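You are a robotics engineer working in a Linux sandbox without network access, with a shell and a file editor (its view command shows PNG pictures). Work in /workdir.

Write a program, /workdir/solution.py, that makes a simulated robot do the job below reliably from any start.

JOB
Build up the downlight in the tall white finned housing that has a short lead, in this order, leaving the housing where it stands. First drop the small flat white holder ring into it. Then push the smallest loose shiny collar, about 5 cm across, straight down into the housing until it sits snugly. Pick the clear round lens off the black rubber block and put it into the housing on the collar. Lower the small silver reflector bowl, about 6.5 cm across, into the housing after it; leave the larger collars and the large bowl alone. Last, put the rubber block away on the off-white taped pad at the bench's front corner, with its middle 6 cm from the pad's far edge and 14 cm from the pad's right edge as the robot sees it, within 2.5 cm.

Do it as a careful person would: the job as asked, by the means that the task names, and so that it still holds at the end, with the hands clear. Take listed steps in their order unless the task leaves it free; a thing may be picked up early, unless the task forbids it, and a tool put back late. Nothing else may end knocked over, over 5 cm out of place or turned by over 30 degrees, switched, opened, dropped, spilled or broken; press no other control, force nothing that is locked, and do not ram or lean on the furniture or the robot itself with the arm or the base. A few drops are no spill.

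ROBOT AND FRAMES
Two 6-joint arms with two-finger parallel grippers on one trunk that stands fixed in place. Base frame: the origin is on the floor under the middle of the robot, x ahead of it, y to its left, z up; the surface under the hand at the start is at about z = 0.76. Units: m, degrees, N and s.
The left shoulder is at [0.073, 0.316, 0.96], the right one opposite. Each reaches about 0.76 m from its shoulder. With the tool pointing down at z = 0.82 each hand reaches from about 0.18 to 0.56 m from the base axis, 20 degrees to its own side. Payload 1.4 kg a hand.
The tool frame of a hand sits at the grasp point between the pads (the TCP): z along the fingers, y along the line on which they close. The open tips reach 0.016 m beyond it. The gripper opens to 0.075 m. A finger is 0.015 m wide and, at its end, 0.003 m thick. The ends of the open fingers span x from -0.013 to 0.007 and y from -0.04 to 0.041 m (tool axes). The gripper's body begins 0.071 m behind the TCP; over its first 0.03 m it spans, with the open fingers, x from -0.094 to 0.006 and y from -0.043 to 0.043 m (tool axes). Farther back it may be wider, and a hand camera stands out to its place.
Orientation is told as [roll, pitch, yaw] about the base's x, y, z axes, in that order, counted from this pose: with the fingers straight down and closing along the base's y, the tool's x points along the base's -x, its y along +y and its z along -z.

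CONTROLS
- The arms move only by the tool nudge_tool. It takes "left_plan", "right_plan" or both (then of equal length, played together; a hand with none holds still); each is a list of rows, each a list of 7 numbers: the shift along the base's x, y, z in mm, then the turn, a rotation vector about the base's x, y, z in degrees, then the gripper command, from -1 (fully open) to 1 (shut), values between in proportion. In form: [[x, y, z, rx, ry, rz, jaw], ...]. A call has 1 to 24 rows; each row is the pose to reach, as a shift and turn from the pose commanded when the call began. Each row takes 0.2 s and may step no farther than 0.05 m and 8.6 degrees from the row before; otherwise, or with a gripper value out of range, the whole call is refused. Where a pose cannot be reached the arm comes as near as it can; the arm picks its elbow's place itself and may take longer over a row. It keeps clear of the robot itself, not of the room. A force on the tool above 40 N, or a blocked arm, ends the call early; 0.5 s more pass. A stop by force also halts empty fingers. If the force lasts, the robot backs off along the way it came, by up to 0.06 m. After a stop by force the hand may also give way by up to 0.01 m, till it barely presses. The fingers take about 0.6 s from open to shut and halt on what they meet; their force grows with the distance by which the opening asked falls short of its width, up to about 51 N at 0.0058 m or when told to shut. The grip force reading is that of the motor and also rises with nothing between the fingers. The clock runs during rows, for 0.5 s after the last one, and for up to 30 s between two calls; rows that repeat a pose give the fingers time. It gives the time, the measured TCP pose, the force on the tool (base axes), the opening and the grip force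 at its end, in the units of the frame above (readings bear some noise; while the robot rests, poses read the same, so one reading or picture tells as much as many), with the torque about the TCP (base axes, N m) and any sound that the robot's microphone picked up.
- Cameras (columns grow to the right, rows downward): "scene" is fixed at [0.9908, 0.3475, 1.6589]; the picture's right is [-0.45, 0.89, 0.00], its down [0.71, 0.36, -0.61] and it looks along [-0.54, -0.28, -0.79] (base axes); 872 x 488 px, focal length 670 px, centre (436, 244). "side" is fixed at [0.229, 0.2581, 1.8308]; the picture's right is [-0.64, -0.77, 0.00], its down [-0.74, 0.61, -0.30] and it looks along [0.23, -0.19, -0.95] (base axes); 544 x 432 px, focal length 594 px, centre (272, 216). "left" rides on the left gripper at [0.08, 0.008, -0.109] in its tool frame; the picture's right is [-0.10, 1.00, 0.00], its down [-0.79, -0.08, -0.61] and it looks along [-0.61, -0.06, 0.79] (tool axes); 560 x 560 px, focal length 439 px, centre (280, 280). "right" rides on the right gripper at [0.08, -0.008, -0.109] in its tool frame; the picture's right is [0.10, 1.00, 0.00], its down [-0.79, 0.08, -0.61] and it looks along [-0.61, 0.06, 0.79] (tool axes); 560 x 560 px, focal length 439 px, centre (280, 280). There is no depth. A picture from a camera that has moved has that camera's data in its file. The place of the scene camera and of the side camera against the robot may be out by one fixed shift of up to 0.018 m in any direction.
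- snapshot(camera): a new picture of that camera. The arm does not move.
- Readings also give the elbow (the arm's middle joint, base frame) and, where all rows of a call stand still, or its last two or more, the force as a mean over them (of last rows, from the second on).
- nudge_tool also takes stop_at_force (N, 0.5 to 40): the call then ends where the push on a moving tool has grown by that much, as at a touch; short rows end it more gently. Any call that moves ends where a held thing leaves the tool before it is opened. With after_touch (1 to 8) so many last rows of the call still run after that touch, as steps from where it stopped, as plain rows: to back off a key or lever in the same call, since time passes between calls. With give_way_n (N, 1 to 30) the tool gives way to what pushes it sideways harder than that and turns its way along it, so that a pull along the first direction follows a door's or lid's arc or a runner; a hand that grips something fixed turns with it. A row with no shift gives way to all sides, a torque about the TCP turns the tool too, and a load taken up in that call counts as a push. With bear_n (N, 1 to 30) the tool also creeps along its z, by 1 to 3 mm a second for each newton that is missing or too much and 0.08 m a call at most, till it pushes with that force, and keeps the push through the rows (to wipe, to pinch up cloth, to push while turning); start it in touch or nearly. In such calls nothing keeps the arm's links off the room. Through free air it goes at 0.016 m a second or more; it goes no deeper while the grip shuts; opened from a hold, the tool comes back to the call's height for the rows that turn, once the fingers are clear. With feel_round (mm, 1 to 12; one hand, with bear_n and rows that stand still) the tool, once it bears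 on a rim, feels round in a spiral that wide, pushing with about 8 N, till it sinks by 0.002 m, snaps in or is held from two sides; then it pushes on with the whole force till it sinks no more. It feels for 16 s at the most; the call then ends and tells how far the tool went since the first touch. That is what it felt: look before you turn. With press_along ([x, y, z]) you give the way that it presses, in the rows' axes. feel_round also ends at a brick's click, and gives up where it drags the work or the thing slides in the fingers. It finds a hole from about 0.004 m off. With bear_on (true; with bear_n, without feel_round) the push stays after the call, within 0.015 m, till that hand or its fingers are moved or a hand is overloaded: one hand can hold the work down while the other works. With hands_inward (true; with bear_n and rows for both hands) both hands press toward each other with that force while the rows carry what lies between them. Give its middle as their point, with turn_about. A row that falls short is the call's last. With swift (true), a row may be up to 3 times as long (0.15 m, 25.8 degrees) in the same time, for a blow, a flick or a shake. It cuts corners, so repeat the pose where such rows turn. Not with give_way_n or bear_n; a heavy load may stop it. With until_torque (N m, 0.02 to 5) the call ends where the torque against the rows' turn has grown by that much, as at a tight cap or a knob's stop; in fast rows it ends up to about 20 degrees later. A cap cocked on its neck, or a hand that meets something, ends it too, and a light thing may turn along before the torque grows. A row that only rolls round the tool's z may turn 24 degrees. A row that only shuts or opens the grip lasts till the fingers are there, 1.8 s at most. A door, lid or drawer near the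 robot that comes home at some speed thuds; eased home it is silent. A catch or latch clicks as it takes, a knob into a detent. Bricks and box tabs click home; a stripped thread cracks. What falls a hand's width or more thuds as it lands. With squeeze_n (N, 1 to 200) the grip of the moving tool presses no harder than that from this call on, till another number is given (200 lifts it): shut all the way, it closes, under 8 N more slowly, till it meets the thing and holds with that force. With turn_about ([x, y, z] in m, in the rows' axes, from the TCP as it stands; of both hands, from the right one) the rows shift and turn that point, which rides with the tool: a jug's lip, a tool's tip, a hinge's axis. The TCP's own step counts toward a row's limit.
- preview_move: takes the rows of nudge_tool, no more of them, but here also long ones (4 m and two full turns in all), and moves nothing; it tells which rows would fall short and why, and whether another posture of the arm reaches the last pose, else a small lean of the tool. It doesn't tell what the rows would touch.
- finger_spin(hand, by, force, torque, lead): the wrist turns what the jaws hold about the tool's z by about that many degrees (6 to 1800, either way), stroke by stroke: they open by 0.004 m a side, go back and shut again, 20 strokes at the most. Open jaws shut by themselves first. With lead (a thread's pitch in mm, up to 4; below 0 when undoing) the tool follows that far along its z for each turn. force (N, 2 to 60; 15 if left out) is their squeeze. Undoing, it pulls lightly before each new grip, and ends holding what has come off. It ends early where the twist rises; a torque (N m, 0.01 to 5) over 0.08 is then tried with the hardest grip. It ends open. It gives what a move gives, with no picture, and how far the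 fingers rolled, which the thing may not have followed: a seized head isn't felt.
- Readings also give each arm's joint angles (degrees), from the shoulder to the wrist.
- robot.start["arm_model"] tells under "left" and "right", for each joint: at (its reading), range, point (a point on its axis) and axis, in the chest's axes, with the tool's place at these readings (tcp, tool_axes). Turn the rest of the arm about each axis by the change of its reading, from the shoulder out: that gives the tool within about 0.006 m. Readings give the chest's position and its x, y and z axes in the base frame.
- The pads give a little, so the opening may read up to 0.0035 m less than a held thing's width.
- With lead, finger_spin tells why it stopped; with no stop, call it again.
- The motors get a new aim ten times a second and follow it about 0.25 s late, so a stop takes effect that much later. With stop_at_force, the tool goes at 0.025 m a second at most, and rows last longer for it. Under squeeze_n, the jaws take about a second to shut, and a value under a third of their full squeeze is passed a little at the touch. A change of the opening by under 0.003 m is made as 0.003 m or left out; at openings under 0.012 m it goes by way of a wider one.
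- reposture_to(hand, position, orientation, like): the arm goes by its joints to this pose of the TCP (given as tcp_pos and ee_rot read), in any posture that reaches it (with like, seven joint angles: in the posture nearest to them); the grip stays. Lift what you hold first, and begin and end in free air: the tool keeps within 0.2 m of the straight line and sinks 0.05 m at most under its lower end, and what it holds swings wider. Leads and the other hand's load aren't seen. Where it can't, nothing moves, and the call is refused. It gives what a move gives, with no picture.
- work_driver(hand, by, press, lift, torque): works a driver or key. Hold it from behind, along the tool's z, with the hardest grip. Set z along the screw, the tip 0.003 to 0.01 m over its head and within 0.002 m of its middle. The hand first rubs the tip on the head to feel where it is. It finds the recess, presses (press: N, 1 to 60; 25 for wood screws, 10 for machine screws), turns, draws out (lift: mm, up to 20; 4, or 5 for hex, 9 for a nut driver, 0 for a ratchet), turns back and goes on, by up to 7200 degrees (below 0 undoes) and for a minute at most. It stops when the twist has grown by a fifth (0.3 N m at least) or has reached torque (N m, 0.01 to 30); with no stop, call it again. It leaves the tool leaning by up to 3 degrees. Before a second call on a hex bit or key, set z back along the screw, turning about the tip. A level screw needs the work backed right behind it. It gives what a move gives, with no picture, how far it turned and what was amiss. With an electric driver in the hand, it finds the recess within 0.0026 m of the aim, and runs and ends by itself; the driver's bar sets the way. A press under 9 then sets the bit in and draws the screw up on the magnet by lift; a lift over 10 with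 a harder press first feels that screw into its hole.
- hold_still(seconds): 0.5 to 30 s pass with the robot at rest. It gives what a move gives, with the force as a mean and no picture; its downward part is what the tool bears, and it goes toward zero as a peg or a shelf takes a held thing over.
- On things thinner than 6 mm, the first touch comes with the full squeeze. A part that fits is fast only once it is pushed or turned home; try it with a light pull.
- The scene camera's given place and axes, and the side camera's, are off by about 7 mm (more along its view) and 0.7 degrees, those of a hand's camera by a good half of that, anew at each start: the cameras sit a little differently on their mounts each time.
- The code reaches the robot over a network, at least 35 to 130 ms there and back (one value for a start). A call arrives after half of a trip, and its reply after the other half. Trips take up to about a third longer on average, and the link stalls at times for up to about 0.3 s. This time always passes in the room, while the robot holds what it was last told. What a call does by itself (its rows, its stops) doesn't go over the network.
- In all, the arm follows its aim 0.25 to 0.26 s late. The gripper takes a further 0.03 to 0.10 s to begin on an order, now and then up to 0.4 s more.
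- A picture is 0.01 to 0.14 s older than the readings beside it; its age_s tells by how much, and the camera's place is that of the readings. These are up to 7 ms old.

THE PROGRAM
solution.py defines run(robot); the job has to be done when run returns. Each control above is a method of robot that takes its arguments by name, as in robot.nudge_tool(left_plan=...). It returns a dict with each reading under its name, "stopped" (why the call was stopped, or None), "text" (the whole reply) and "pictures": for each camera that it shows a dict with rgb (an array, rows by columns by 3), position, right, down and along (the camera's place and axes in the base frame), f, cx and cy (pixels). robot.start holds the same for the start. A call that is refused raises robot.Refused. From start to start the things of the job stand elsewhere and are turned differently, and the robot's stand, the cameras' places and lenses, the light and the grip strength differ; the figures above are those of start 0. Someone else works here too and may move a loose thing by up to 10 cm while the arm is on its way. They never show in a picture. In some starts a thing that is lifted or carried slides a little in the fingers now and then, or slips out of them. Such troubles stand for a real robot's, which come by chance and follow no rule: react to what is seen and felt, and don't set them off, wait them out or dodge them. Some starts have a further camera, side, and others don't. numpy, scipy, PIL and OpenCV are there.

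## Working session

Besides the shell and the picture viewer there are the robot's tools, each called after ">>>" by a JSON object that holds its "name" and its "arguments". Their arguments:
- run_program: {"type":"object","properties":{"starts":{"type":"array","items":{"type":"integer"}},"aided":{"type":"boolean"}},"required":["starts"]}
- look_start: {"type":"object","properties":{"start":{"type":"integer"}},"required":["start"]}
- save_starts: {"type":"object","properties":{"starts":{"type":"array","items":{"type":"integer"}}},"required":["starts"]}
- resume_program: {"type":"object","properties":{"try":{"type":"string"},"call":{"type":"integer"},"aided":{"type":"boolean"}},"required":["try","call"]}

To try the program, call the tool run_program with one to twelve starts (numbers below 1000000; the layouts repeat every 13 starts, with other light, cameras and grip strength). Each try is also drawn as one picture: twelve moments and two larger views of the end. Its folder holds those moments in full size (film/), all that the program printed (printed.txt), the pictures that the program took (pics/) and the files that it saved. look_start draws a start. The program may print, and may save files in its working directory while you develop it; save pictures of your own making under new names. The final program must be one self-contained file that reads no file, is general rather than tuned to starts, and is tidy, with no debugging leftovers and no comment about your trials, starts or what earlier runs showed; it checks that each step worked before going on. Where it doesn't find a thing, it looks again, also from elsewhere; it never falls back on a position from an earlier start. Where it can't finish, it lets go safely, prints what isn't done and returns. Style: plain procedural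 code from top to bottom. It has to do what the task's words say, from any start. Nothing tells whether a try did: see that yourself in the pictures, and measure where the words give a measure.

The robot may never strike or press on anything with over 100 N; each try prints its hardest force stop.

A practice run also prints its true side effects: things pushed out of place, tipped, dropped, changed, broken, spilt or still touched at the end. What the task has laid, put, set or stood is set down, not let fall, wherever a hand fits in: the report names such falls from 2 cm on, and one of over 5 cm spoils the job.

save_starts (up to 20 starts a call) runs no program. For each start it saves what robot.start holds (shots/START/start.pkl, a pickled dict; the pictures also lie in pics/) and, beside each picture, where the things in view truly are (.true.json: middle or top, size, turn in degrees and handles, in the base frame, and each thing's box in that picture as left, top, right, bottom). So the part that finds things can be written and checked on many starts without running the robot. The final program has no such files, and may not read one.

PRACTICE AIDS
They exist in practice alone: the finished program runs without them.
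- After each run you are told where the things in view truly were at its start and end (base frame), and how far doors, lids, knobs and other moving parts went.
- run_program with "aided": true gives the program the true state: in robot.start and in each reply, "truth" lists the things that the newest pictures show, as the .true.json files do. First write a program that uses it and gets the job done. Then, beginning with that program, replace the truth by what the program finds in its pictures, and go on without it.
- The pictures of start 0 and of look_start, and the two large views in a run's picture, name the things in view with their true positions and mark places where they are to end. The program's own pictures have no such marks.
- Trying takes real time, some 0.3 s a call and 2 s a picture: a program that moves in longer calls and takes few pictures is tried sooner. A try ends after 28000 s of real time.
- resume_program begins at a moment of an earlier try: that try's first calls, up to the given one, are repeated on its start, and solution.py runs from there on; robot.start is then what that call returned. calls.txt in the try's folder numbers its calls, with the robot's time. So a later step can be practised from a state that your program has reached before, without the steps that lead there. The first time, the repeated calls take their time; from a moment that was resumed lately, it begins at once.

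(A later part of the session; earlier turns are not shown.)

>>> {"name": "run_program", "arguments": {"starts": [111,109,117,118,119,123,124,120], "aided": true}}

```text
start 111: the program ran to its end; ended at 207 s after 251 calls; force stops 0; side effects: none; picture: runs/063_start111/film.png
truly, at the start (base frame, m): holder ring middle [0.6, 0.202, 0.762], turned -92.0 degrees; downlight housing middle [0.597, 0.033, 0.794], turned 115.0 degrees; reflector collar middle [0.41, -0.01, 0.774], turned -90.0 degrees; first housing mouth top [0.597, 0.033, 0.775], turned 123.0 degrees; lens middle [0.39, 0.09, 0.785], turned -90.0 degrees; reflector middle [0.43, 0.19, 0.776], turned -90.0 degrees; rubber block middle [0.39, 0.09, 0.772], turned -90.0 degrees; taped work pad top [0.384, -0.232, 0.762], turned -90.0 degrees; right torque collar middle [0.375, -0.355, 0.971], turned to 60.0 degrees (shut 0.0, open 200.0); electric screwdriver middle [0.376, -0.355, 1.085], turned -60.0 degrees; right driver bit middle [0.374, -0.355, 0.917], turned to -0.0 degrees (shut 0.0, open 360.0); tissue paper middle [0.36, 0.306, 0.762], its own corners [[0.351, 0.303, 0.764], [0.356, 0.297, 0.76], [0.369, 0.308, 0.76], [0.363, 0.315, 0.76]], 100% lying open; tissue paper middle [0.314, -0.265, 0.762], its own corners [[0.274, -0.246, 0.762], [0.295, -0.305, 0.762], [0.353, -0.283, 0.762], [0.332, -0.225, 0.762]], 100% lying open; right start lever middle [0.388, -0.376, 1.057], turned to -0.0 degrees (shut 0.0, open 4.0); large reflector collar middle [0.418, 0.652, 0.78], turned -22.0 degrees; small downlight housing middle [0.541, -0.219, 0.783], turned -90.0 degrees
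truly, at the end (base frame, m): holder ring middle [0.598, 0.033, 0.778], turned -87.0 degrees; downlight housing middle [0.597, 0.034, 0.794], turned 116.0 degrees; reflector collar middle [0.6, 0.034, 0.79], turned -73.0 degrees; first housing mouth top [0.597, 0.034, 0.775], turned 124.0 degrees; lens middle [0.601, 0.033, 0.805], turned -113.0 degrees; reflector middle [0.597, 0.033, 0.812], turned -95.0 degrees; rubber block middle [0.447, -0.24, 0.774], turned -84.0 degrees; taped work pad top [0.384, -0.232, 0.762], turned -90.0 degrees; electric screwdriver middle [0.376, -0.355, 1.085], turned -60.0 degrees; right torque collar middle [0.375, -0.355, 0.971], turned to 60.0 degrees (shut 0.0, open 200.0); right start lever middle [0.388, -0.376, 1.057], turned to -0.0 degrees (shut 0.0, open 4.0); right driver bit middle [0.374, -0.355, 0.917], turned to -0.0 degrees (shut 0.0, open 360.0); tissue paper middle [0.314, -0.265, 0.762], its own corners [[0.274, -0.246, 0.762], [0.295, -0.305, 0.762], [0.353, -0.283, 0.762], [0.332, -0.225, 0.762]], 100% lying open; tissue paper middle [0.36, 0.306, 0.762], its own corners [[0.351, 0.303, 0.764], [0.356, 0.297, 0.76], [0.369, 0.308, 0.76], [0.363, 0.315, 0.76]], 100% lying open
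truly, parts that move: right torque collar turns from 0 (shut) to 200 (open) degrees: 60 at the start, 60 to 60 on the way, 60 at the end; right driver bit turns from 0 (shut) to 360 (open) degrees: -0 at the start, -0 to -0 on the way, -0 at the end; right start lever turns from 0 (shut) to 4 (open) degrees: -0 at the start, -0 to -0 on the way, -0 at the end; first housing right screw turns from 1800 (shut) to 0 (open) degrees: -0 at the start, -0 to -0 on the way, -0 at the end
done
calls 251 pics 77 real 292 s cpu 20

start 109: the program ran to its end; ended at 286 s after 301 calls; force stops 0; side effects: none; picture: runs/063_start109/film.png
truly, at the start (base frame, m): holder ring middle [0.516, 0.435, 0.762], turned -82.0 degrees; downlight housing middle [0.598, 0.131, 0.794], turned -64.0 degrees; reflector collar middle [0.41, 0.09, 0.774], turned -90.0 degrees; first housing mouth top [0.598, 0.131, 0.775], turned -56.0 degrees; lens middle [0.39, 0.19, 0.785], turned -90.0 degrees; reflector middle [0.43, 0.29, 0.776], turned -90.0 degrees; rubber block middle [0.39, 0.19, 0.772], turned -90.0 degrees; taped work pad top [0.384, -0.132, 0.762], turned -90.0 degrees; right driver bit middle [0.375, -0.255, 0.917], turned to -0.0 degrees (shut 0.0, open 360.0); right torque collar middle [0.375, -0.255, 0.971], turned to 60.0 degrees (shut 0.0, open 200.0); tape roll middle [0.499, -0.318, 0.786], turned -90.0 degrees; LED test bulb middle [0.417, -0.451, 0.69], turned 0.0 degrees; right start lever middle [0.388, -0.276, 1.057], turned to -0.0 degrees (shut 0.0, open 4.0); rail light plug middle [0.554, -0.461, 0.701], turned 180.0 degrees; electric screwdriver middle [0.376, -0.255, 1.085], turned -60.0 degrees; tissue paper middle [0.314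, -0.165, 0.762], its own corners [[0.274, -0.146, 0.762], [0.295, -0.205, 0.762], [0.353, -0.183, 0.762], [0.332, -0.125, 0.762]], 100% lying open
truly, at the end (base frame, m): holder ring middle [0.605, 0.12, 0.777], turned 180.0 degrees; downlight housing middle [0.598, 0.131, 0.794], turned -64.0 degrees; reflector collar middle [0.602, 0.131, 0.792], turned -61.0 degrees; first housing mouth top [0.598, 0.131, 0.775], turned -56.0 degrees; lens middle [0.601, 0.132, 0.807], turned -106.0 degrees; reflector middle [0.599, 0.131, 0.812], turned -107.0 degrees; rubber block middle [0.454, -0.14, 0.774], turned -137.0 degrees; taped work pad top [0.384, -0.132, 0.762], turned -90.0 degrees; right driver bit middle [0.375, -0.255, 0.917], turned to -0.0 degrees (shut 0.0, open 360.0); right torque collar middle [0.375, -0.255, 0.971], turned to 60.0 degrees (shut 0.0, open 200.0); tape roll middle [0.499, -0.318, 0.786], turned -90.0 degrees; LED test bulb middle [0.417, -0.451, 0.69], turned 0.0 degrees; right start lever middle [0.388, -0.276, 1.057], turned to -0.0 degrees (shut 0.0, open 4.0); rail light plug middle [0.554, -0.461, 0.701], turned 180.0 degrees; electric screwdriver middle [0.376, -0.255, 1.085], turned -60.0 degrees; tissue paper middle [0.314, -0.165, 0.762], its own corners [[0.274, -0.146, 0.762], [0.295, -0.205, 0.762], [0.353, -0.183, 0.762], [0.332, -0.125, 0.762]], 100% lying open
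truly, parts that move: right driver bit turns from 0 (shut) to 360 (open) degrees: -0 at the start, -0 to -0 on the way, -0 at the end; right torque collar turns from 0 (shut) to 200 (open) degrees: 60 at the start, 60 to 60 on the way, 60 at the end; right start lever turns from 0 (shut) to 4 (open) degrees: -0 at the start, -0 to -0 on the way, -0 at the end
ring: the ring is not to be seen under the hand
ring: stopped (left hand): the held thing left the tool; the commanded pose is now the mea
lens: the lens sits badly in the fingers
done
calls 301 pics 83 real 389 s cpu 23

start 117: the program ran to its end; ended at 228 s after 267 calls; force stops 0; side effects: none; picture: runs/063_start117/film.png
truly, at the start (base frame, m): holder ring middle [0.568, 0.358, 0.762], turned 149.0 degrees; downlight housing middle [0.655, 0.204, 0.794], turned -23.0 degrees; reflector collar middle [0.46, 0.14, 0.774], turned -90.0 degrees; first housing mouth top [0.655, 0.204, 0.775], turned -15.0 degrees; lens middle [0.44, 0.24, 0.785], turned -90.0 degrees; reflector middle [0.48, 0.34, 0.776], turned -90.0 degrees; rubber block middle [0.44, 0.24, 0.772], turned -90.0 degrees; taped work pad top [0.434, -0.082, 0.762], turned -90.0 degrees; right driver bit middle [0.425, -0.205, 0.917], turned to -0.0 degrees (shut 0.0, open 360.0); right torque collar middle [0.425, -0.205, 0.971], turned to 60.0 degrees (shut 0.0, open 200.0); tape roll middle [0.549, -0.268, 0.786], turned -90.0 degrees; tissue paper middle [0.364, -0.115, 0.762], its own corners [[0.324, -0.096, 0.762], [0.345, -0.155, 0.762], [0.403, -0.133, 0.762], [0.382, -0.075, 0.762]], 100% lying open; LED test bulb middle [0.467, -0.401, 0.69], turned 0.0 degrees; electric screwdriver middle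 [0.426, -0.205, 1.085], turned -60.0 degrees; rail light plug middle [0.604, -0.411, 0.701], turned 180.0 degrees; small downlight housing middle [0.591, -0.069, 0.783], turned -90.0 degrees
truly, at the end (base frame, m): downlight housing middle [0.652, 0.205, 0.794], turned -21.0 degrees; reflector collar middle [0.652, 0.206, 0.79], turned -75.0 degrees; first housing mouth top [0.652, 0.205, 0.775], turned -13.0 degrees; lens middle [0.653, 0.205, 0.805], turned -96.0 degrees; reflector middle [0.651, 0.205, 0.812], turned -104.0 degrees; rubber block middle [0.505, -0.088, 0.774], turned -131.0 degrees; taped work pad top [0.434, -0.082, 0.762], turned -90.0 degrees; right driver bit middle [0.425, -0.205, 0.917], turned to -0.0 degrees (shut 0.0, open 360.0); right torque collar middle [0.425, -0.205, 0.971], turned to 60.0 degrees (shut 0.0, open 200.0); tape roll middle [0.549, -0.268, 0.786], turned -90.0 degrees; tissue paper middle [0.364, -0.115, 0.762], its own corners [[0.324, -0.096, 0.762], [0.345, -0.155, 0.762], [0.403, -0.133, 0.762], [0.382, -0.075, 0.762]], 100% lying open; LED test bulb middle [0.467, -0.401, 0.69], turned 0.0 degrees; electric screwdriver middle [0.426, -0.205, 1.085], turned -60.0 degrees; rail light plug middle [0.604, -0.411, 0.701], turned 180.0 degrees; small downlight housing middle [0.591, -0.069, 0.783], turned -90.0 degrees; test lamp switch middle [0.66, -0.419, 0.703], turned to -11.0 degrees (shut -11.0, open 11.0)
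truly, parts that move: right driver bit turns from 0 (shut) to 360 (open) degrees: -0 at the start, -0 to -0 on the way, -0 at the end; right torque collar turns from 0 (shut) to 200 (open) degrees: 60 at the start, 60 to 60 on the way, 60 at the end; first housing left screw turns from 1800 (shut) to 0 (open) degrees: -0 at the start, -0 to -0 on the way, -0 at the end; test lamp switch turns from -11 (shut) to 11 (open) degrees: -11 at the start, -11 to -11 on the way, -11 at the end
ring: the ring is not to be seen under the hand
done
calls 267 pics 81 real 318 s cpu 21

start 118: the program ran to its end; ended at 188 s after 222 calls; force stops 0; side effects: none; picture: runs/063_start118/film.png
truly, at the start (base frame, m): holder ring middle [0.569, 0.35, 0.762], turned 107.0 degrees; downlight housing middle [0.547, 0.088, 0.794], turned -76.0 degrees; reflector collar middle [0.36, 0.04, 0.774], turned -90.0 degrees; first housing mouth top [0.547, 0.088, 0.775], turned -68.0 degrees; lens middle [0.34, 0.14, 0.785], turned -90.0 degrees; reflector middle [0.38, 0.24, 0.776], turned -90.0 degrees; rubber block middle [0.34, 0.14, 0.772], turned -90.0 degrees; taped work pad top [0.334, -0.182, 0.762], turned -90.0 degrees; right torque collar middle [0.325, -0.305, 0.971], turned to 60.0 degrees (shut 0.0, open 200.0); electric screwdriver middle [0.326, -0.305, 1.085], turned -60.0 degrees; right driver bit middle [0.324, -0.305, 0.917], turned to -0.0 degrees (shut 0.0, open 360.0); right start lever middle [0.338, -0.326, 1.057], turned to -0.0 degrees (shut 0.0, open 4.0); tissue paper middle [0.264, -0.215, 0.762], its own corners [[0.224, -0.196, 0.762], [0.245, -0.255, 0.762], [0.303, -0.233, 0.762], [0.282, -0.175, 0.762]], 100% lying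 open; tissue paper middle [0.31, 0.356, 0.762], its own corners [[0.301, 0.353, 0.764], [0.306, 0.347, 0.76], [0.319, 0.358, 0.76], [0.313, 0.365, 0.76]], 100% lying open; small downlight housing middle [0.491, -0.169, 0.783], turned -90.0 degrees; lead connector middle [0.46, 0.086, 0.763], turned -106.0 degrees
truly, at the end (base frame, m): downlight housing middle [0.547, 0.088, 0.794], turned -75.0 degrees; reflector collar middle [0.548, 0.088, 0.79], turned -72.0 degrees; first housing mouth top [0.547, 0.088, 0.775], turned -67.0 degrees; lens middle [0.548, 0.089, 0.805], turned -114.0 degrees; reflector middle [0.547, 0.088, 0.812], turned -102.0 degrees; rubber block middle [0.408, -0.199, 0.774], turned -146.0 degrees; taped work pad top [0.334, -0.182, 0.762], turned -90.0 degrees; electric screwdriver middle [0.326, -0.305, 1.085], turned -60.0 degrees; right start lever middle [0.338, -0.326, 1.057], turned to -0.0 degrees (shut 0.0, open 4.0); right torque collar middle [0.325, -0.305, 0.971], turned to 60.0 degrees (shut 0.0, open 200.0); right driver bit middle [0.324, -0.305, 0.917], turned to -0.0 degrees (shut 0.0, open 360.0); tissue paper middle [0.264, -0.215, 0.762], its own corners [[0.224, -0.196, 0.762], [0.245, -0.255, 0.762], [0.303, -0.233, 0.762], [0.282, -0.175, 0.762]], 100% lying open; tissue paper middle [0.31, 0.356, 0.762], its own corners [[0.301, 0.353, 0.764], [0.306, 0.347, 0.76], [0.319, 0.358, 0.76], [0.313, 0.365, 0.76]], 100% lying open; small downlight housing middle [0.491, -0.169, 0.783], turned -90.0 degrees; tape roll middle [0.449, -0.369, 0.786], turned -90.0 degrees
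truly, parts that move: right torque collar turns from 0 (shut) to 200 (open) degrees: 60 at the start, 60 to 60 on the way, 60 at the end; right driver bit turns from 0 (shut) to 360 (open) degrees: -0 at the start, -0 to -0 on the way, -0 at the end; right start lever turns from 0 (shut) to 4 (open) degrees: -0 at the start, -0 to -0 on the way, -0 at the end
done
calls 222 pics 69 real 267 s cpu 18

start 119: the program ran to its end; ended at 95 s after 112 calls; force stops 0; side effects: none; picture: runs/063_start119/film.png
truly, at the start (base frame, m): holder ring middle [0.56, 0.179, 0.762], turned 91.0 degrees; downlight housing middle [0.489, 0.065, 0.794], turned -85.0 degrees; reflector collar middle [0.36, 0.04, 0.774], turned -90.0 degrees; first housing mouth top [0.489, 0.065, 0.775], turned -77.0 degrees; lens middle [0.34, 0.14, 0.785], turned -90.0 degrees; reflector middle [0.38, 0.24, 0.776], turned -90.0 degrees; rubber block middle [0.34, 0.14, 0.772], turned -90.0 degrees; taped work pad top [0.334, -0.182, 0.762], turned -90.0 degrees; right torque collar middle [0.325, -0.305, 0.971], turned to 60.0 degrees (shut 0.0, open 200.0); electric screwdriver middle [0.326, -0.305, 1.085], turned -60.0 degrees; right driver bit middle [0.324, -0.305, 0.917], turned to -0.0 degrees (shut 0.0, open 360.0); right start lever middle [0.338, -0.326, 1.057], turned to -0.0 degrees (shut 0.0, open 4.0); lead connector middle [0.403, 0.077, 0.763], turned -115.0 degrees; tissue paper middle [0.264, -0.215, 0.762], its own corners [[0.224, -0.196, 0.762], [0.245, -0.255, 0.762], [0.303, -0.233, 0.762], [0.282, -0.175, 0.762]], 100% lying open; tissue paper middle [0.31, 0.356, 0.762], its own corners [[0.301, 0.353, 0.764], [0.306, 0.347, 0.76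], [0.319, 0.358, 0.76], [0.313, 0.365, 0.76]], 100% lying open; downlight lead middle [0.439, 0.063, 0.764]
truly, at the end (base frame, m): holder ring middle [0.513, 0.111, 0.774], turned 25.0 degrees; downlight housing middle [0.489, 0.065, 0.794], turned -85.0 degrees; reflector collar middle [0.36, 0.04, 0.774], turned -90.0 degrees; first housing mouth top [0.489, 0.065, 0.775], turned -77.0 degrees; lens middle [0.34, 0.14, 0.785], turned -90.0 degrees; reflector middle [0.38, 0.24, 0.776], turned -90.0 degrees; rubber block middle [0.34, 0.14, 0.772], turned -90.0 degrees; taped work pad top [0.334, -0.182, 0.762], turned -90.0 degrees; downlight lead middle [0.439, 0.063, 0.764]; lead connector middle [0.403, 0.077, 0.763], turned -115.0 degrees; electric screwdriver middle [0.326, -0.305, 1.085], turned -60.0 degrees; right start lever middle [0.338, -0.326, 1.057], turned to -0.0 degrees (shut 0.0, open 4.0); right torque collar middle [0.325, -0.305, 0.971], turned to 60.0 degrees (shut 0.0, open 200.0); screw middle [0.528, -0.069, 0.762], turned 98.0 degrees; screw middle [0.54, -0.065, 0.762], turned 105.0 degrees; screw middle [0.533, -0.072, 0.762], turned 97.0 degrees
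truly, parts that move: right torque collar turns from 0 (shut) to 200 (open) degrees: 60 at the start, 60 to 60 on the way, 60 at the end; right driver bit turns from 0 (shut) to 360 (open) degrees: -0 at the start, -0 to -0 on the way, -0 at the end; right start lever turns from 0 (shut) to 4 (open) degrees: -0 at the start, -0 to -0 on the way, -0 at the end
ring: stopped (left hand): the held thing left the tool; the commanded pose is now the mea
not done: ring, collar, lens, reflector, block
calls 112 pics 50 real 150 s cpu 26

start 123: the program ran to its end; ended at 199 s after 228 calls; force stops 0; side effects: none; picture: runs/063_start123/film.png
truly, at the start (base frame, m): holder ring middle [0.515, 0.127, 0.762], turned 3.0 degrees; downlight housing middle [0.593, 0.011, 0.794], turned -10.0 degrees; reflector collar middle [0.41, -0.06, 0.774], turned -90.0 degrees; first housing mouth top [0.593, 0.011, 0.775], turned -2.0 degrees; lens middle [0.39, 0.04, 0.785], turned -90.0 degrees; reflector middle [0.43, 0.14, 0.776], turned -90.0 degrees; rubber block middle [0.39, 0.04, 0.772], turned -90.0 degrees; taped work pad top [0.384, -0.282, 0.762], turned -90.0 degrees; large reflector collar middle [0.418, 0.602, 0.78], turned -22.0 degrees; tissue paper middle [0.36, 0.256, 0.762], its own corners [[0.351, 0.253, 0.764], [0.356, 0.247, 0.76], [0.369, 0.258, 0.76], [0.363, 0.265, 0.76]], 100% lying open; right torque collar middle [0.375, -0.405, 0.971], turned to 60.0 degrees (shut 0.0, open 200.0); tissue paper middle [0.313, -0.315, 0.762], its own corners [[0.274, -0.296, 0.762], [0.295, -0.355, 0.762], [0.353, -0.333, 0.762], [0.332, -0.275, 0.762]], 100% lying open; electric screwdriver middle [0.376, -0.405, 1.085], turned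 -60.0 degrees; right driver bit middle [0.374, -0.405, 0.917], turned to -0.0 degrees (shut 0.0, open 360.0); right start lever middle [0.388, -0.426, 1.057], turned to -0.0 degrees (shut 0.0, open 4.0); large reflector collar middle [0.562, 0.483, 0.78], turned -28.0 degrees
truly, at the end (base frame, m): holder ring middle [0.594, 0.01, 0.778], turned -8.0 degrees; downlight housing middle [0.593, 0.011, 0.794], turned -10.0 degrees; reflector collar middle [0.594, 0.011, 0.79], turned -73.0 degrees; first housing mouth top [0.593, 0.011, 0.775], turned -2.0 degrees; lens middle [0.596, 0.009, 0.805], turned -121.0 degrees; reflector middle [0.593, 0.012, 0.812], turned -96.0 degrees; rubber block middle [0.459, -0.301, 0.774], turned -90.0 degrees; taped work pad top [0.384, -0.282, 0.762], turned -90.0 degrees; electric screwdriver middle [0.376, -0.405, 1.085], turned -60.0 degrees; right torque collar middle [0.375, -0.405, 0.971], turned to 60.0 degrees (shut 0.0, open 200.0); right start lever middle [0.388, -0.426, 1.057], turned to -0.0 degrees (shut 0.0, open 4.0); right driver bit middle [0.374, -0.405, 0.917], turned to -0.0 degrees (shut 0.0, open 360.0); tissue paper middle [0.36, 0.256, 0.762], its own corners [[0.351, 0.253, 0.764], [0.356, 0.247, 0.76], [0.369, 0.258, 0.76], [0.363, 0.265, 0.76]], 100% lying open; tissue paper middle [0.313, -0.315, 0.762], its own corners [[0.274, -0.296, 0.762], [0.295, -0.355, 0.762], [0.353, -0.333, 0.762], [0.332, -0.275, 0.762]], 100% lying open; large reflector collar middle [0.418, 0.602, 0.78], turned -22.0 degrees
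truly, parts that move: right torque collar turns from 0 (shut) to 200 (open) degrees: 60 at the start, 60 to 60 on the way, 60 at the end; right driver bit turns from 0 (shut) to 360 (open) degrees: -0 at the start, -0 to -0 on the way, -0 at the end; right start lever turns from 0 (shut) to 4 (open) degrees: -0 at the start, -0 to -0 on the way, -0 at the end; first housing left screw turns from 1800 (shut) to 0 (open) degrees: -0 at the start, -0 to -0 on the way, -0 at the end
done
calls 228 pics 69 real 279 s cpu 18

start 124: the program ran to its end; ended at 262 s after 267 calls; force stops 0; side effects: none; picture: runs/063_start124/film.png
truly, at the start (base frame, m): holder ring middle [0.6, 0.202, 0.762], turned -92.0 degrees; downlight housing middle [0.597, 0.033, 0.794], turned 115.0 degrees; reflector collar middle [0.41, -0.01, 0.774], turned -90.0 degrees; first housing mouth top [0.597, 0.033, 0.775], turned 123.0 degrees; lens middle [0.39, 0.09, 0.785], turned -90.0 degrees; reflector middle [0.43, 0.19, 0.776], turned -90.0 degrees; rubber block middle [0.39, 0.09, 0.772], turned -90.0 degrees; taped work pad top [0.384, -0.232, 0.762], turned -90.0 degrees; right torque collar middle [0.375, -0.355, 0.971], turned to 60.0 degrees (shut 0.0, open 200.0); electric screwdriver middle [0.376, -0.355, 1.085], turned -60.0 degrees; right driver bit middle [0.374, -0.355, 0.917], turned to -0.0 degrees (shut 0.0, open 360.0); tissue paper middle [0.314, -0.265, 0.762], its own corners [[0.274, -0.246, 0.762], [0.295, -0.305, 0.762], [0.353, -0.283, 0.762], [0.332, -0.225, 0.762]], 100% lying open; right start lever middle [0.388, -0.376, 1.057], turned to -0.0 degrees (shut 0.0, open 4.0); tissue paper middle [0.36, 0.306, 0.762], its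 own corners [[0.351, 0.303, 0.764], [0.356, 0.297, 0.76], [0.369, 0.308, 0.76], [0.363, 0.315, 0.76]], 100% lying open; large reflector collar middle [0.418, 0.652, 0.78], turned -22.0 degrees; small downlight housing middle [0.541, -0.219, 0.783], turned -90.0 degrees
truly, at the end (base frame, m): holder ring middle [0.594, 0.037, 0.778], turned -86.0 degrees; downlight housing middle [0.597, 0.033, 0.794], turned 115.0 degrees; reflector collar middle [0.595, 0.035, 0.79], turned -73.0 degrees; first housing mouth top [0.597, 0.033, 0.775], turned 123.0 degrees; lens middle [0.598, 0.034, 0.805], turned -112.0 degrees; reflector middle [0.597, 0.033, 0.812], turned -95.0 degrees; rubber block middle [0.454, -0.237, 0.774], turned -84.0 degrees; taped work pad top [0.384, -0.232, 0.762], turned -90.0 degrees; electric screwdriver middle [0.376, -0.355, 1.085], turned -60.0 degrees; right torque collar middle [0.375, -0.355, 0.971], turned to 60.0 degrees (shut 0.0, open 200.0); right start lever middle [0.388, -0.376, 1.057], turned to -0.0 degrees (shut 0.0, open 4.0); right driver bit middle [0.374, -0.355, 0.917], turned to -0.0 degrees (shut 0.0, open 360.0); tissue paper middle [0.314, -0.265, 0.762], its own corners [[0.274, -0.246, 0.762], [0.295, -0.305, 0.762], [0.353, -0.283, 0.762], [0.332, -0.225, 0.762]], 100% lying open; tissue paper middle [0.36, 0.306, 0.762], its own corners [[0.351, 0.303, 0.764], [0.356, 0.297, 0.76], [0.369, 0.308, 0.76], [0.363, 0.315, 0.76]], 100% lying open
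truly, parts that move: right torque collar turns from 0 (shut) to 200 (open) degrees: 60 at the start, 60 to 60 on the way, 60 at the end; right driver bit turns from 0 (shut) to 360 (open) degrees: -0 at the start, -0 to -0 on the way, -0 at the end; right start lever turns from 0 (shut) to 4 (open) degrees: -0 at the start, -0 to -0 on the way, -0 at the end; first housing right screw turns from 1800 (shut) to 0 (open) degrees: -0 at the start, -0 to -0 on the way, -0 at the end
done
calls 267 pics 74 real 338 s cpu 19

start 120: the program ran to its end; ended at 220 s after 249 calls; force stops 0; side effects: none; picture: runs/063_start120/film.png
truly, at the start (base frame, m): holder ring middle [0.587, 0.343, 0.762], turned 147.0 degrees; downlight housing middle [0.467, 0.103, 0.794], turned -89.0 degrees; reflector collar middle [0.36, 0.04, 0.774], turned -90.0 degrees; first housing mouth top [0.467, 0.103, 0.775], turned -81.0 degrees; lens middle [0.34, 0.14, 0.785], turned -90.0 degrees; reflector middle [0.38, 0.24, 0.776], turned -90.0 degrees; rubber block middle [0.34, 0.14, 0.772], turned -90.0 degrees; taped work pad top [0.334, -0.182, 0.762], turned -90.0 degrees; right torque collar middle [0.325, -0.305, 0.971], turned to 60.0 degrees (shut 0.0, open 200.0); electric screwdriver middle [0.326, -0.305, 1.085], turned -60.0 degrees; right driver bit middle [0.324, -0.305, 0.917], turned to -0.0 degrees (shut 0.0, open 360.0); right start lever middle [0.338, -0.326, 1.057], turned to -0.0 degrees (shut 0.0, open 4.0); tissue paper middle [0.264, -0.215, 0.762], its own corners [[0.224, -0.196, 0.762], [0.245, -0.255, 0.762], [0.303, -0.233, 0.762], [0.282, -0.175, 0.762]], 100% lying open; tissue paper middle [0.31, 0.356, 0.762], its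 own corners [[0.301, 0.353, 0.764], [0.306, 0.347, 0.76], [0.319, 0.358, 0.76], [0.313, 0.365, 0.76]], 100% lying open; lead connector middle [0.382, 0.12, 0.763], turned -119.0 degrees; downlight lead middle [0.418, 0.104, 0.764]
truly, at the end (base frame, m): downlight housing middle [0.467, 0.103, 0.794], turned -88.0 degrees; reflector collar middle [0.468, 0.102, 0.79], turned -74.0 degrees; first housing mouth top [0.467, 0.103, 0.775], turned -80.0 degrees; lens middle [0.471, 0.102, 0.805], turned -120.0 degrees; reflector middle [0.467, 0.103, 0.812], turned -106.0 degrees; rubber block middle [0.41, -0.197, 0.774], turned -149.0 degrees; taped work pad top [0.334, -0.182, 0.762], turned -90.0 degrees; electric screwdriver middle [0.326, -0.305, 1.085], turned -60.0 degrees; right start lever middle [0.338, -0.326, 1.057], turned to -0.0 degrees (shut 0.0, open 4.0); right torque collar middle [0.325, -0.305, 0.971], turned to 60.0 degrees (shut 0.0, open 200.0); right driver bit middle [0.324, -0.305, 0.917], turned to -0.0 degrees (shut 0.0, open 360.0); tissue paper middle [0.264, -0.215, 0.762], its own corners [[0.224, -0.196, 0.762], [0.245, -0.255, 0.762], [0.303, -0.233, 0.762], [0.282, -0.175, 0.762]], 100% lying open; tissue paper middle [0.31, 0.356, 0.762], its own corners [[0.301, 0.353, 0.764], [0.306, 0.347, 0.76], [0.319, 0.358, 0.76], [0.313, 0.365, 0.76]], 100% lying open; small downlight housing middle [0.491, -0.169, 0.783], turned -90.0 degrees; lead connector middle [0.382, 0.12, 0.763], turned -119.0 degrees; tape roll middle [0.449, -0.369, 0.786], turned -90.0 degrees
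truly, parts that move: right torque collar turns from 0 (shut) to 200 (open) degrees: 60 at the start, 60 to 60 on the way, 60 at the end; right driver bit turns from 0 (shut) to 360 (open) degrees: -0 at the start, -0 to -0 on the way, -0 at the end; right start lever turns from 0 (shut) to 4 (open) degrees: -0 at the start, -0 to -0 on the way, -0 at the end
ring: the fingers missed the ring
done
calls 249 pics 73 real 305 s cpu 20
```

```bash
cd /workdir && cat dev/cs.sh; cat dev/hooks.py; head -60 runs/063_start119/dbg.txt | cut -c1-200
```

```text
# compact trace: cs.sh run start from to
awk -v p="$3" -v q="$4" 'index($0,p){c=1} c&&q!=""&&index($0,q){exit} c{print}' /workdir/runs/$(printf %03d $1)_start$2/dbg.txt | grep -v "<travel\|<rise\|rise<\|^> line_up\|TRUE" | sed 's/^ *//; s/  */ /g; s/\[ /[/g; s/ H \[[0-9 -]*\] t0//; s/ err .*//; s/ gap \([0-9.]*\/\)/ \1/; s/ F \[[^]]*\]//; s/confirm housing/rim/' | cut -c1-${W:-130}


# ======== development hooks
import pickle, time as _time, traceback
np.set_printoptions(precision=1,suppress=True,linewidth=200)
LOG=[]; _R={}
import builtins
_DBG=open('dbg.txt','w')
def print(*a):
    builtins.print(*a,file=_DBG,flush=True)
    if not str(a[0]).startswith((' ','>','<')): builtins.print(*[str(x)[:90] for x in a])
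NM=dict(housing='downlight housing',ring='holder ring',collar='reflector collar',lens='lens',reflector='reflector',block='rubber block')
_as_view=as_view
def as_view(picture):
    v=_as_view(picture); v['jpg']=cv2.imencode('.png',np.asarray(picture['rgb'],'u1'))[1]; v['id']=_R['n']=_R.get('n',0)+1; return v
def _logged(fn):
    f0=globals()[fn]
    def g(view,name,guess,*a,**k):
        f=f0(view,name,guess,*a,**k)
        import sys; who=sys._getframe(1).f_code.co_name.replace('measure_inside','look_inside')
        t=_R.get('T',{}).get(NM[name]); e=''
        if t and t.get('foot_top_z'): e=(f['top']-np.r_[t['centre'][:2],t['foot_top_z'][0]+THINGS[name]['height']])*1e3
        print(f'   [{len(LOG)}] {who} {name}',f['top']*1e3,'d',(f['top']-guess)*1e3,'tilt',f['tilt'][:2],'yaw %.0f'%f['yaw'] if name=='block' else '','q %.2f'%f['quality'],'err',e)
        LOG.append(dict(tag=who+' '+name,name=name,fn=fn,found=dict(f),args=(guess,*a),kw=k,truth=_R.get('T'),call=_R['calls'],view={k:(np.packbits(v) if k=='free' else v) for k,v in view.items() if k not in('grey','slopes')}))
        return f
    globals()[fn]=g
_logged('measure_standing'); _logged('measure_held')
_drive=drive
def _state(arm,tag):
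    T=_R.get('T',{}); h=T.get(NM['housing']); n=_R.get('part'); t=T.get(NM.get(n)); s=''
    if h: s+=' H %s t%s'%(np.array(h['centre'])*1e3,h.get('tilt'))
    if h and t: s+=' %s-H %s bot %.0f t%s'%(n[:3],(np.array(t['centre'])-h['centre'])[:2]*1e3,t['foot_top_z'][0]*1e3,t.get('tilt'))
    print('      .',_R['calls'],tag,'tip',tip_pose(arm)[0]*1e3,'F',reading(arm,'wrist_force'),'gap %.1f/%.0f'%(reading(arm,'finger_gap')*1e3,reading(arm,'gripper_force')),s.replace('. ',' ').replace('.]',']'))
def drive(arm,aim):
    import sys; who=sys._getframe(2).f_code.co_name+'<'+sys._getframe(3).f_code.co_name
    if arm['load']: _R['part']=arm['load']['name']
    try: _drive(arm,aim)
    finally: _state(arm,who)
_set_gap=set_gap
def set_gap(arm,gap,**k):
    _set_gap(arm,gap,**k); _state(arm,'gap>%.1f'%(gap*1e3))
def _wrap(fn,after=None):
    f=globals()[fn]
    def g(*a,**k):
        arm=a[0] if 'side' in a[0] else a[0]['left']
        print(f"> {fn} {[x for x in a[1:] if isinstance(x,(str,int,float))]} t={arm['reply']['time']} call={_R['calls']}")
        try: r=f(*a,**k)
        except Exception as e:
            print('< raised',fn,repr(e)); raise
        if after: after(arm,a,r)
        return r
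    globals()[fn]=g
def _tip(arm,a,r): print('<  tip',tip_pose(arm)[0]*1e3,'gap',reading(arm,'finger_gap')*1e3,'F',reading(arm,'wrist_force'),r if r is None or isinstance(r,(bool,np.bool_)) else (r['off']*1e3,r['tilt']) if isinstance(r,dict) else r*1e3)
for _f in ('locate','take','put_in','let_go','set_down','build_in','put_block_away','line_up','sink_loose','sink_close','centre_collar'): _wrap(_f)
for _f in ('press_collar','look_inside','touch_down','calibrate_mount'): _wrap(_f,_tip)
_release=release
def release(arm,gap):
    load=arm['load']; print('  release',load['name'],'top',load_top(arm)*1e3,'off',tip_pose(arm)[1]@load['offset']*1e3); _truth(arm,load['name']); _release(arm,gap); _truth(arm,load['name'])
def _truth(arm,n):
    if 'truth' in arm['reply']:
        T={x['name']:x for x in arm['reply']['truth']}
        print('  TRUE',[(k,t['centre'],t.get('tilt'),t.get('foot_top_z')) for k in (n,'housing') for t in [T.get(NM[k])] if t])
_bg=block_and_goal
def block_and_goal(views):
    r=_bg(views); print('  block/goal',[None if x is None else x*1e3 for x in r]); return r
class _Count:
    def __init__(s,r): s.r=r
    def __getattr__(s,k):
        a=getattr(s.r,k)
        if k in ('start','Refused'): return a
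        def g(**kw):
            _R['calls']+=1; _R['pics']+=k=='snapshot'; o=a(**kw)
            if 'truth' in o: _R['T']={x['name']:x for x in o['truth']}
            if o['stopped']: print('  STOPPED',k,o['stopped'],o['text'][-200:].replace('\n',' | ') if 0 else '')
            for l in o['text'].split('\n'):
                if 'sound' in l.lower() or 'click' in l or 'thud' in l: print('  SOUND',l[:150])
            if kw.get('bear_n'): print('  bear',o['left_tcp_pos'],o['left_wrist_force'],o['stopped'],[l for l in o['text'].split('\n') if not l.startswith(('left','right','chest','time','truth'))])
            return o
        return g
_run=run
def run(robot):
    _R.update(calls=0,pics=0); t=_time.time()
    try: _run(_Count(robot))
    finally:
        pickle.dump(LOG,open('log.pkl','wb'))
        print('calls',_R['calls'],'pics',_R['pics'],'real %.0f s'%(_time.time()-t),'cpu %.0f'%_time.process_time())
      . 1 run<run tip [ 177.3 -181.2 1071.4] F [1.7 1.2 2.4] gap 75.0/0  H [489  65 794] t0
> locate ['housing'] t=0.0 call=1
      . 4 travel<look_at tip [354.1 144.2 984.6] F [3.3 0.6 0.3] gap 75.0/0  H [489  65 794] t0
      . 5 move<travel tip [432.2 104.7 966.6] F [-7.5  4.3 -3.7] gap 75.0/0  H [489  65 794] t0
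> calibrate_mount [] t=5.2 call=6
<  tip [432.2 104.7 966.6] gap 75.0 F [-7.5  4.3 -3.7] True
   [0] confirm housing [489.7  51.3 835. ] d [-5.3  3.8  8. ] tilt [-2.6 -1.7]  q 0.90 err [  0.7 -13.7   8. ]
> build_in ['ring'] t=5.2 call=9
> locate ['ring'] t=5.2 call=9
      . 12 move<travel tip [504.3 188.5 903.1] F [-3.4  2.  -1.7] gap 75.0/0  H [489  65 794] t0
   [1] confirm ring [560.5 175.4 767.9] d [-2.   0.4  4.9] tilt [ 0.1 -0.2]  q 1.00 err [ 0.5 -3.6  4.9]
> take ['ring', 23] t=8.4 call=13
      . 14 gap>52.0 tip [505.9 187.8 906.1] F [-6.9  2.  -2.5] gap 52.0/0  H [489  65 794] t0
      . 15 move<travel tip [558.9 175.5 870. ] F [ 9.5 -1.5  0.7] gap 52.0/0  H [489  65 794] t0
      . 16 move<travel tip [561.6 175.7 804.8] F [0.5 0.3 2.7] gap 52.0/0  H [489  65 794] t0
   [2] confirm ring [558.6 178.3 769.5] d [-1.3  3.3  1.8] tilt [ 0.8 -0.6]  q 0.99 err [-1.4 -0.7  6.5]
      . 18 move<take tip [556.2 178.6 778.8] F [-2.7  1.3  2.6] gap 52.0/0  H [489  65 794] t0
      . 19 trim<settle tip [557.  177.2 778.9] F [-2.3  0.9  1.1] gap 52.0/0  H [489  65 794] t0
   [3] confirm ring [557.4 175.7 769.3] d [-0.6 -1.9 -0.1] tilt [-0.   0.1]  q 0.99 err [-2.6 -3.3  6.3]
      . 21 move<take tip [557.3 176.4 765.2] F [-3.9  2.   2.1] gap 52.0/0  H [489  65 794] t0
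      . 22 gap>0.0 tip [557.9 174.9 765.2] F [-0.3  0.8  1.4] gap 36.7/14  H [489  65 794] t0
      . 23 move<take tip [554.5 176.4 780.6] F [-1.1  0.6 -3.2] gap 36.7/14  H [489  65 794] t0 rin-H [ 67 114] bot 773 t1
   [4] see_load ring [554.2 176.2 785.3] d [ 0.1 -1.   0.5] tilt [0.1 1.3]  q 0.85 err [-1.8 -2.8  9.3]
> put_in ['ring'] t=18.2 call=24
> line_up [0.0025] t=18.2 call=24
      . 25 move<rise tip [556.9 175.6 882.5] F [-4.9  2.6 -1.3] gap 36.7/13  H [489  65 794] t0 rin-H [ 70 113] bot 875 t3
  STOPPED reposture_to stopped (left hand): the held thing left the tool; the commanded pose is now the measured one 
      . 26 travel<line_up tip [519.1 115.8 877.7] F [ 4.3 -2.   0.7] gap 26.5/0  H [489  65 794] t0 rin-H [24 46] bot 756 t45
< raised line_up RuntimeError('stopped (left hand): the held thing left the tool; the commanded pose is now the measured one')
< raised put_in RuntimeError('stopped (left hand): the held thing left the tool; the commanded pose is now the measured one')
ring: stopped (left hand): the held thing left the tool; the commanded pose is now the measured one
> let_go [] t=20.6 call=26
      . 29 gap>75.0 tip [519.5 116.  878.6] F [-2.4 -0.2  0.4] gap 75.0/0  H [489  65 794] t0 rin-H [24 46] bot 756 t45
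> look_inside ['ring'] t=25.7 call=29
      . 30 travel<look_at tip [527.2  83.2 896.6] F [-12.7   4.2  -2.5] gap 75.0/0  H [489  65 794] t0 rin-H [24 46] bot 756 t45
      . 31 move<travel tip [535.3  51.8 914.8] F [-9.3  3.4 -2.9] gap 75.0/0  H [489  65 794] t0 rin-H [24 46] bot 756 t45
   [5] look_inside housing [486.1  57.2 837.2] d [ 0.8 -1.   6. ] tilt [-1.2  0.2]  q 0.88 err [-2.9 -7.8 10.2]
   [6] look_inside ring [488.2  57.5 779. ] d [ 2.3  1.4 -9.2] tilt [-0.6 -0.1]  q 0.26 err [-24.8 -53.5  20. ]
<  tip [535.3  51.8 914.8] gap 75.0 F [-9.3  3.4 -2.9] None
> locate ['ring'] t=27.9 call=32
      . 35 travel<look_at tip [515.1 174.4 942.2] F [ 9.2 -0.6  2.2] gap 75.0/0  H [489  65 794] t0 rin-H [24 46] bot 756 t45
      . 36 travel<look_at tip [491.6 292.3 967.1] F [-1.7  0.1 -0.1] gap 75.0/0  H [489  65 794] t0 rin-H [24 46] bot 756 t45
      . 37 move<travel tip [470.4 410.7 993. ] F [ 3.7  0.6 -0.2] gap 75.0/0  H [489  65 794] t0 rin-H [24 46] bot 756 t45
      . 41 travel<look_at tip [468.3 261.8 950.5] F [-1.7 -0.3  0.3] gap 75.0/0  H [489  65 794] t0 rin-H [24 46] bot 756 t45
      . 42 move<travel tip [462.5 116.4 910.9] F [-1.6 -1.2 -1. ] gap 75.0/0  H [489  65 794] t0 rin-H [24 46] bot 756 t45
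   [7] confirm ring [507.5 102.9 776.1] d [ 3.   0.9 13.1] tilt [-0.3 -0. ]  q 0.23 err [-5.5 -8.1 17.1]
      . 44 travel<look_at tip [467.6 271.8 905.2] F [8.1 0.1 1.1] gap 75.0/0  H [489  65 794] t0 rin-H [24 46] bot 756 t45
      . 45 travel<look_at tip [470.6 425.2 900.3] F [5.6 2.8 2.4] gap 75.0/0  H [489  65 794] t0 rin-H [24 46] bot 756 t45
      . 46 move<travel tip [472.  577.6 892.6] F [-10.2  -6.2  -3. ] gap 75.0/0  H [489  65 794] t0 rin-H [24 46] bot 756 t45
   [8] confirm ring [552.6 615.2 748.7] d [ 11.1   5.2 -14.3] tilt [ 0.6 -0.1]  q 0.34 err [ 39.6 504.2 -10.3]
   [9] confirm ring [553.6 615.7 747.4] d [ 11.6  -3.8 -15.6] tilt [ 0.9 -0.4]  q 0.35 err [ 40.6 504.7 -11.6]
      . 48 travel<look_at tip [485.6 442.7 924.8] F [8.9 2.4 1.9] gap 75.0/0  H [489  65 794] t0 rin-H [24 46] bot 756 t45
      . 49 travel<look_at tip [494.1 310.  951.5] F [ 7.  -0.1  1.4] gap 75.0/0  H [489  65 794] t0 rin-H [24 46] bot 756 t45
      . 50 move<travel tip [505.5 178.1 984.2] F [-9.9  2.2 -4.6] gap 75.0/0  H [489  65 794] t0 rin-H [24 46] bot 756 t45
      . 54 move<travel tip [460.7 122.  904. ] F [-6.3  2.2 -2.9] gap 75.0/0  H [489  65 794] t0 rin-H [24 46] bot 756 t45
   [10] confirm ring [487.7  94.3 785.3] d [-16.8  -7.7  22.3] tilt [-0.  0.]  q 0.26 err [-25.3 -16.7  26.3]
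      . 56 move<travel tip [445.   29.4 998.3] F [-7.2  4.1 -5.2] gap 75.0/0  H [489  65 794] t0 rin-H [24 46] bot 756 t45
      . 60 move<travel tip [463.1 122.3 904.2] F [ 7.1 -2.1  1.6] gap 75.0/0  H [489  65 794] t0 rin-H [24 46] bot 756 t45
   [11] confirm ring [485.4  93.4 788.8] d [-19.1  -8.6  25.8] tilt [ 0.1 -0.1]  q 0.24 err [-27.6 -17.6  29.8]
      . 62 move<travel tip [ 353.1  131.1 1014.3] F [ 1.3 -0.8  1.8] gap 75.0/0  H [489  65 794] t0 rin-H [24 46] bot 756 t45
```

View /workdir/runs/063_start119/film.png

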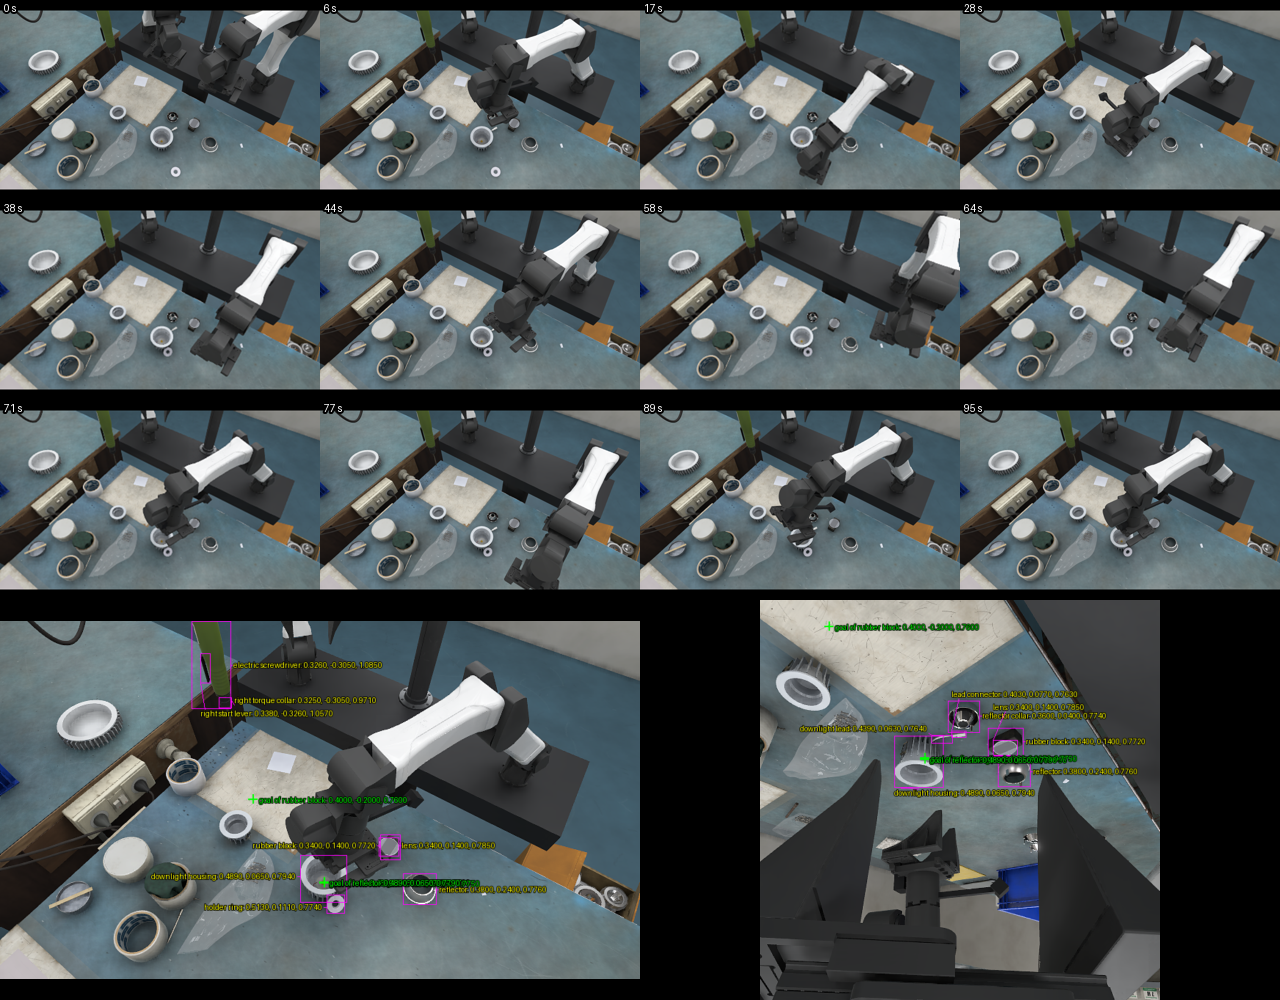

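```bash
cd /workdir && for f in runs/0[3-6]*_start*/dbg.txt; do grep -A1 "STOPPED.*left the tool" $f | grep -v "STOPPED\|^--" | sed "s#^ *#$(dirname $f | sed 's#runs/##') #; s/  */ /g; s/F \[[^]]*\]//; s/ H \[[0-9 -]*\] t0//"; done | cut -c1-150; echo; ls -d runs/0[3-6]*_start* | wc -l
```

```text
031_start25 . 23 move<take tip [432.5 378.8 778. ]  gap 26.9/0 rin-H [-135 229] bot 760 t0
031_start25 . 39 move<take tip [435.7 378.7 777.4]  gap 25.2/0 rin-H [-135 227] bot 760 t0
032_start3 . 38 move<_run tip [352.7 31.2 797.6]  gap 11.4/0 col-H [-106 -63] bot 760 t0
032_start3 . 53 move<_run tip [351.8 32.9 795.4]  gap 15.0/0 col-H [-107 -65] bot 760 t0
032_start3 . 85 move<_run tip [354. 22.8 794. ]  gap 14.4/2 col-H [-106 -66] bot 760 t0
032_start3 . 99 move<_run tip [354.3 24.4 793.1]  gap 9.0/0 col-H [-107 -65] bot 760 t0
035_start18 SOUND heard: thud
035_start22 SOUND heard: thud
043_start16 . 32 move<travel tip [465.1 97.2 874. ]  gap 25.4/0 rin-H [11 -9] bot 776 t0
043_start17 . 24 move<take tip [550.3 351.2 777.8]  gap 25.3/0 rin-H [-74 198] bot 760 t0
043_start28 . 26 move<travel tip [493.8 67.1 874.5]  gap 25.4/0 rin-H [69 63] bot 760 t180
045_start20 . 21 trim<_run tip [604. 29.1 814.1]  gap 7.2/0 col-H [8 0] bot 775 t4
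046_start33 . 24 move<take tip [597.3 199.4 779.9]  gap 24.6/0 rin-H [ 9 165] bot 760 t0
050_start29 SOUND heard: thud
050_start29 . 49 move<take tip [593.2 345. 783.2]  gap 25.1/0 rin-H [130 238] bot 760 t0
053_start100 . 42 move<take tip [596.7 303.2 781.2]  gap 25.7/0 rin-H [-23 96] bot 760 t0
053_start111 . 26 move<rise tip [600.9 201.1 884.7]  gap 25.7/0 rin-H [ 31 125] bot 760 t180
059_start111 . 68 travel<line_up tip [413.4 -19.1 880. ]  gap 37.4/0 col-H [-181 -51] bot 760 t0
059_start113 SOUND heard: thud
063_start109 . 50 trim<line_up tip [593.8 131.6 839. ]  gap 25.6/0 rin-H [-7 -9] bot 776 t0
063_start119 . 26 travel<line_up tip [519.1 115.8 877.7]  gap 26.5/0 rin-H [24 46] bot 756 t45

95
```

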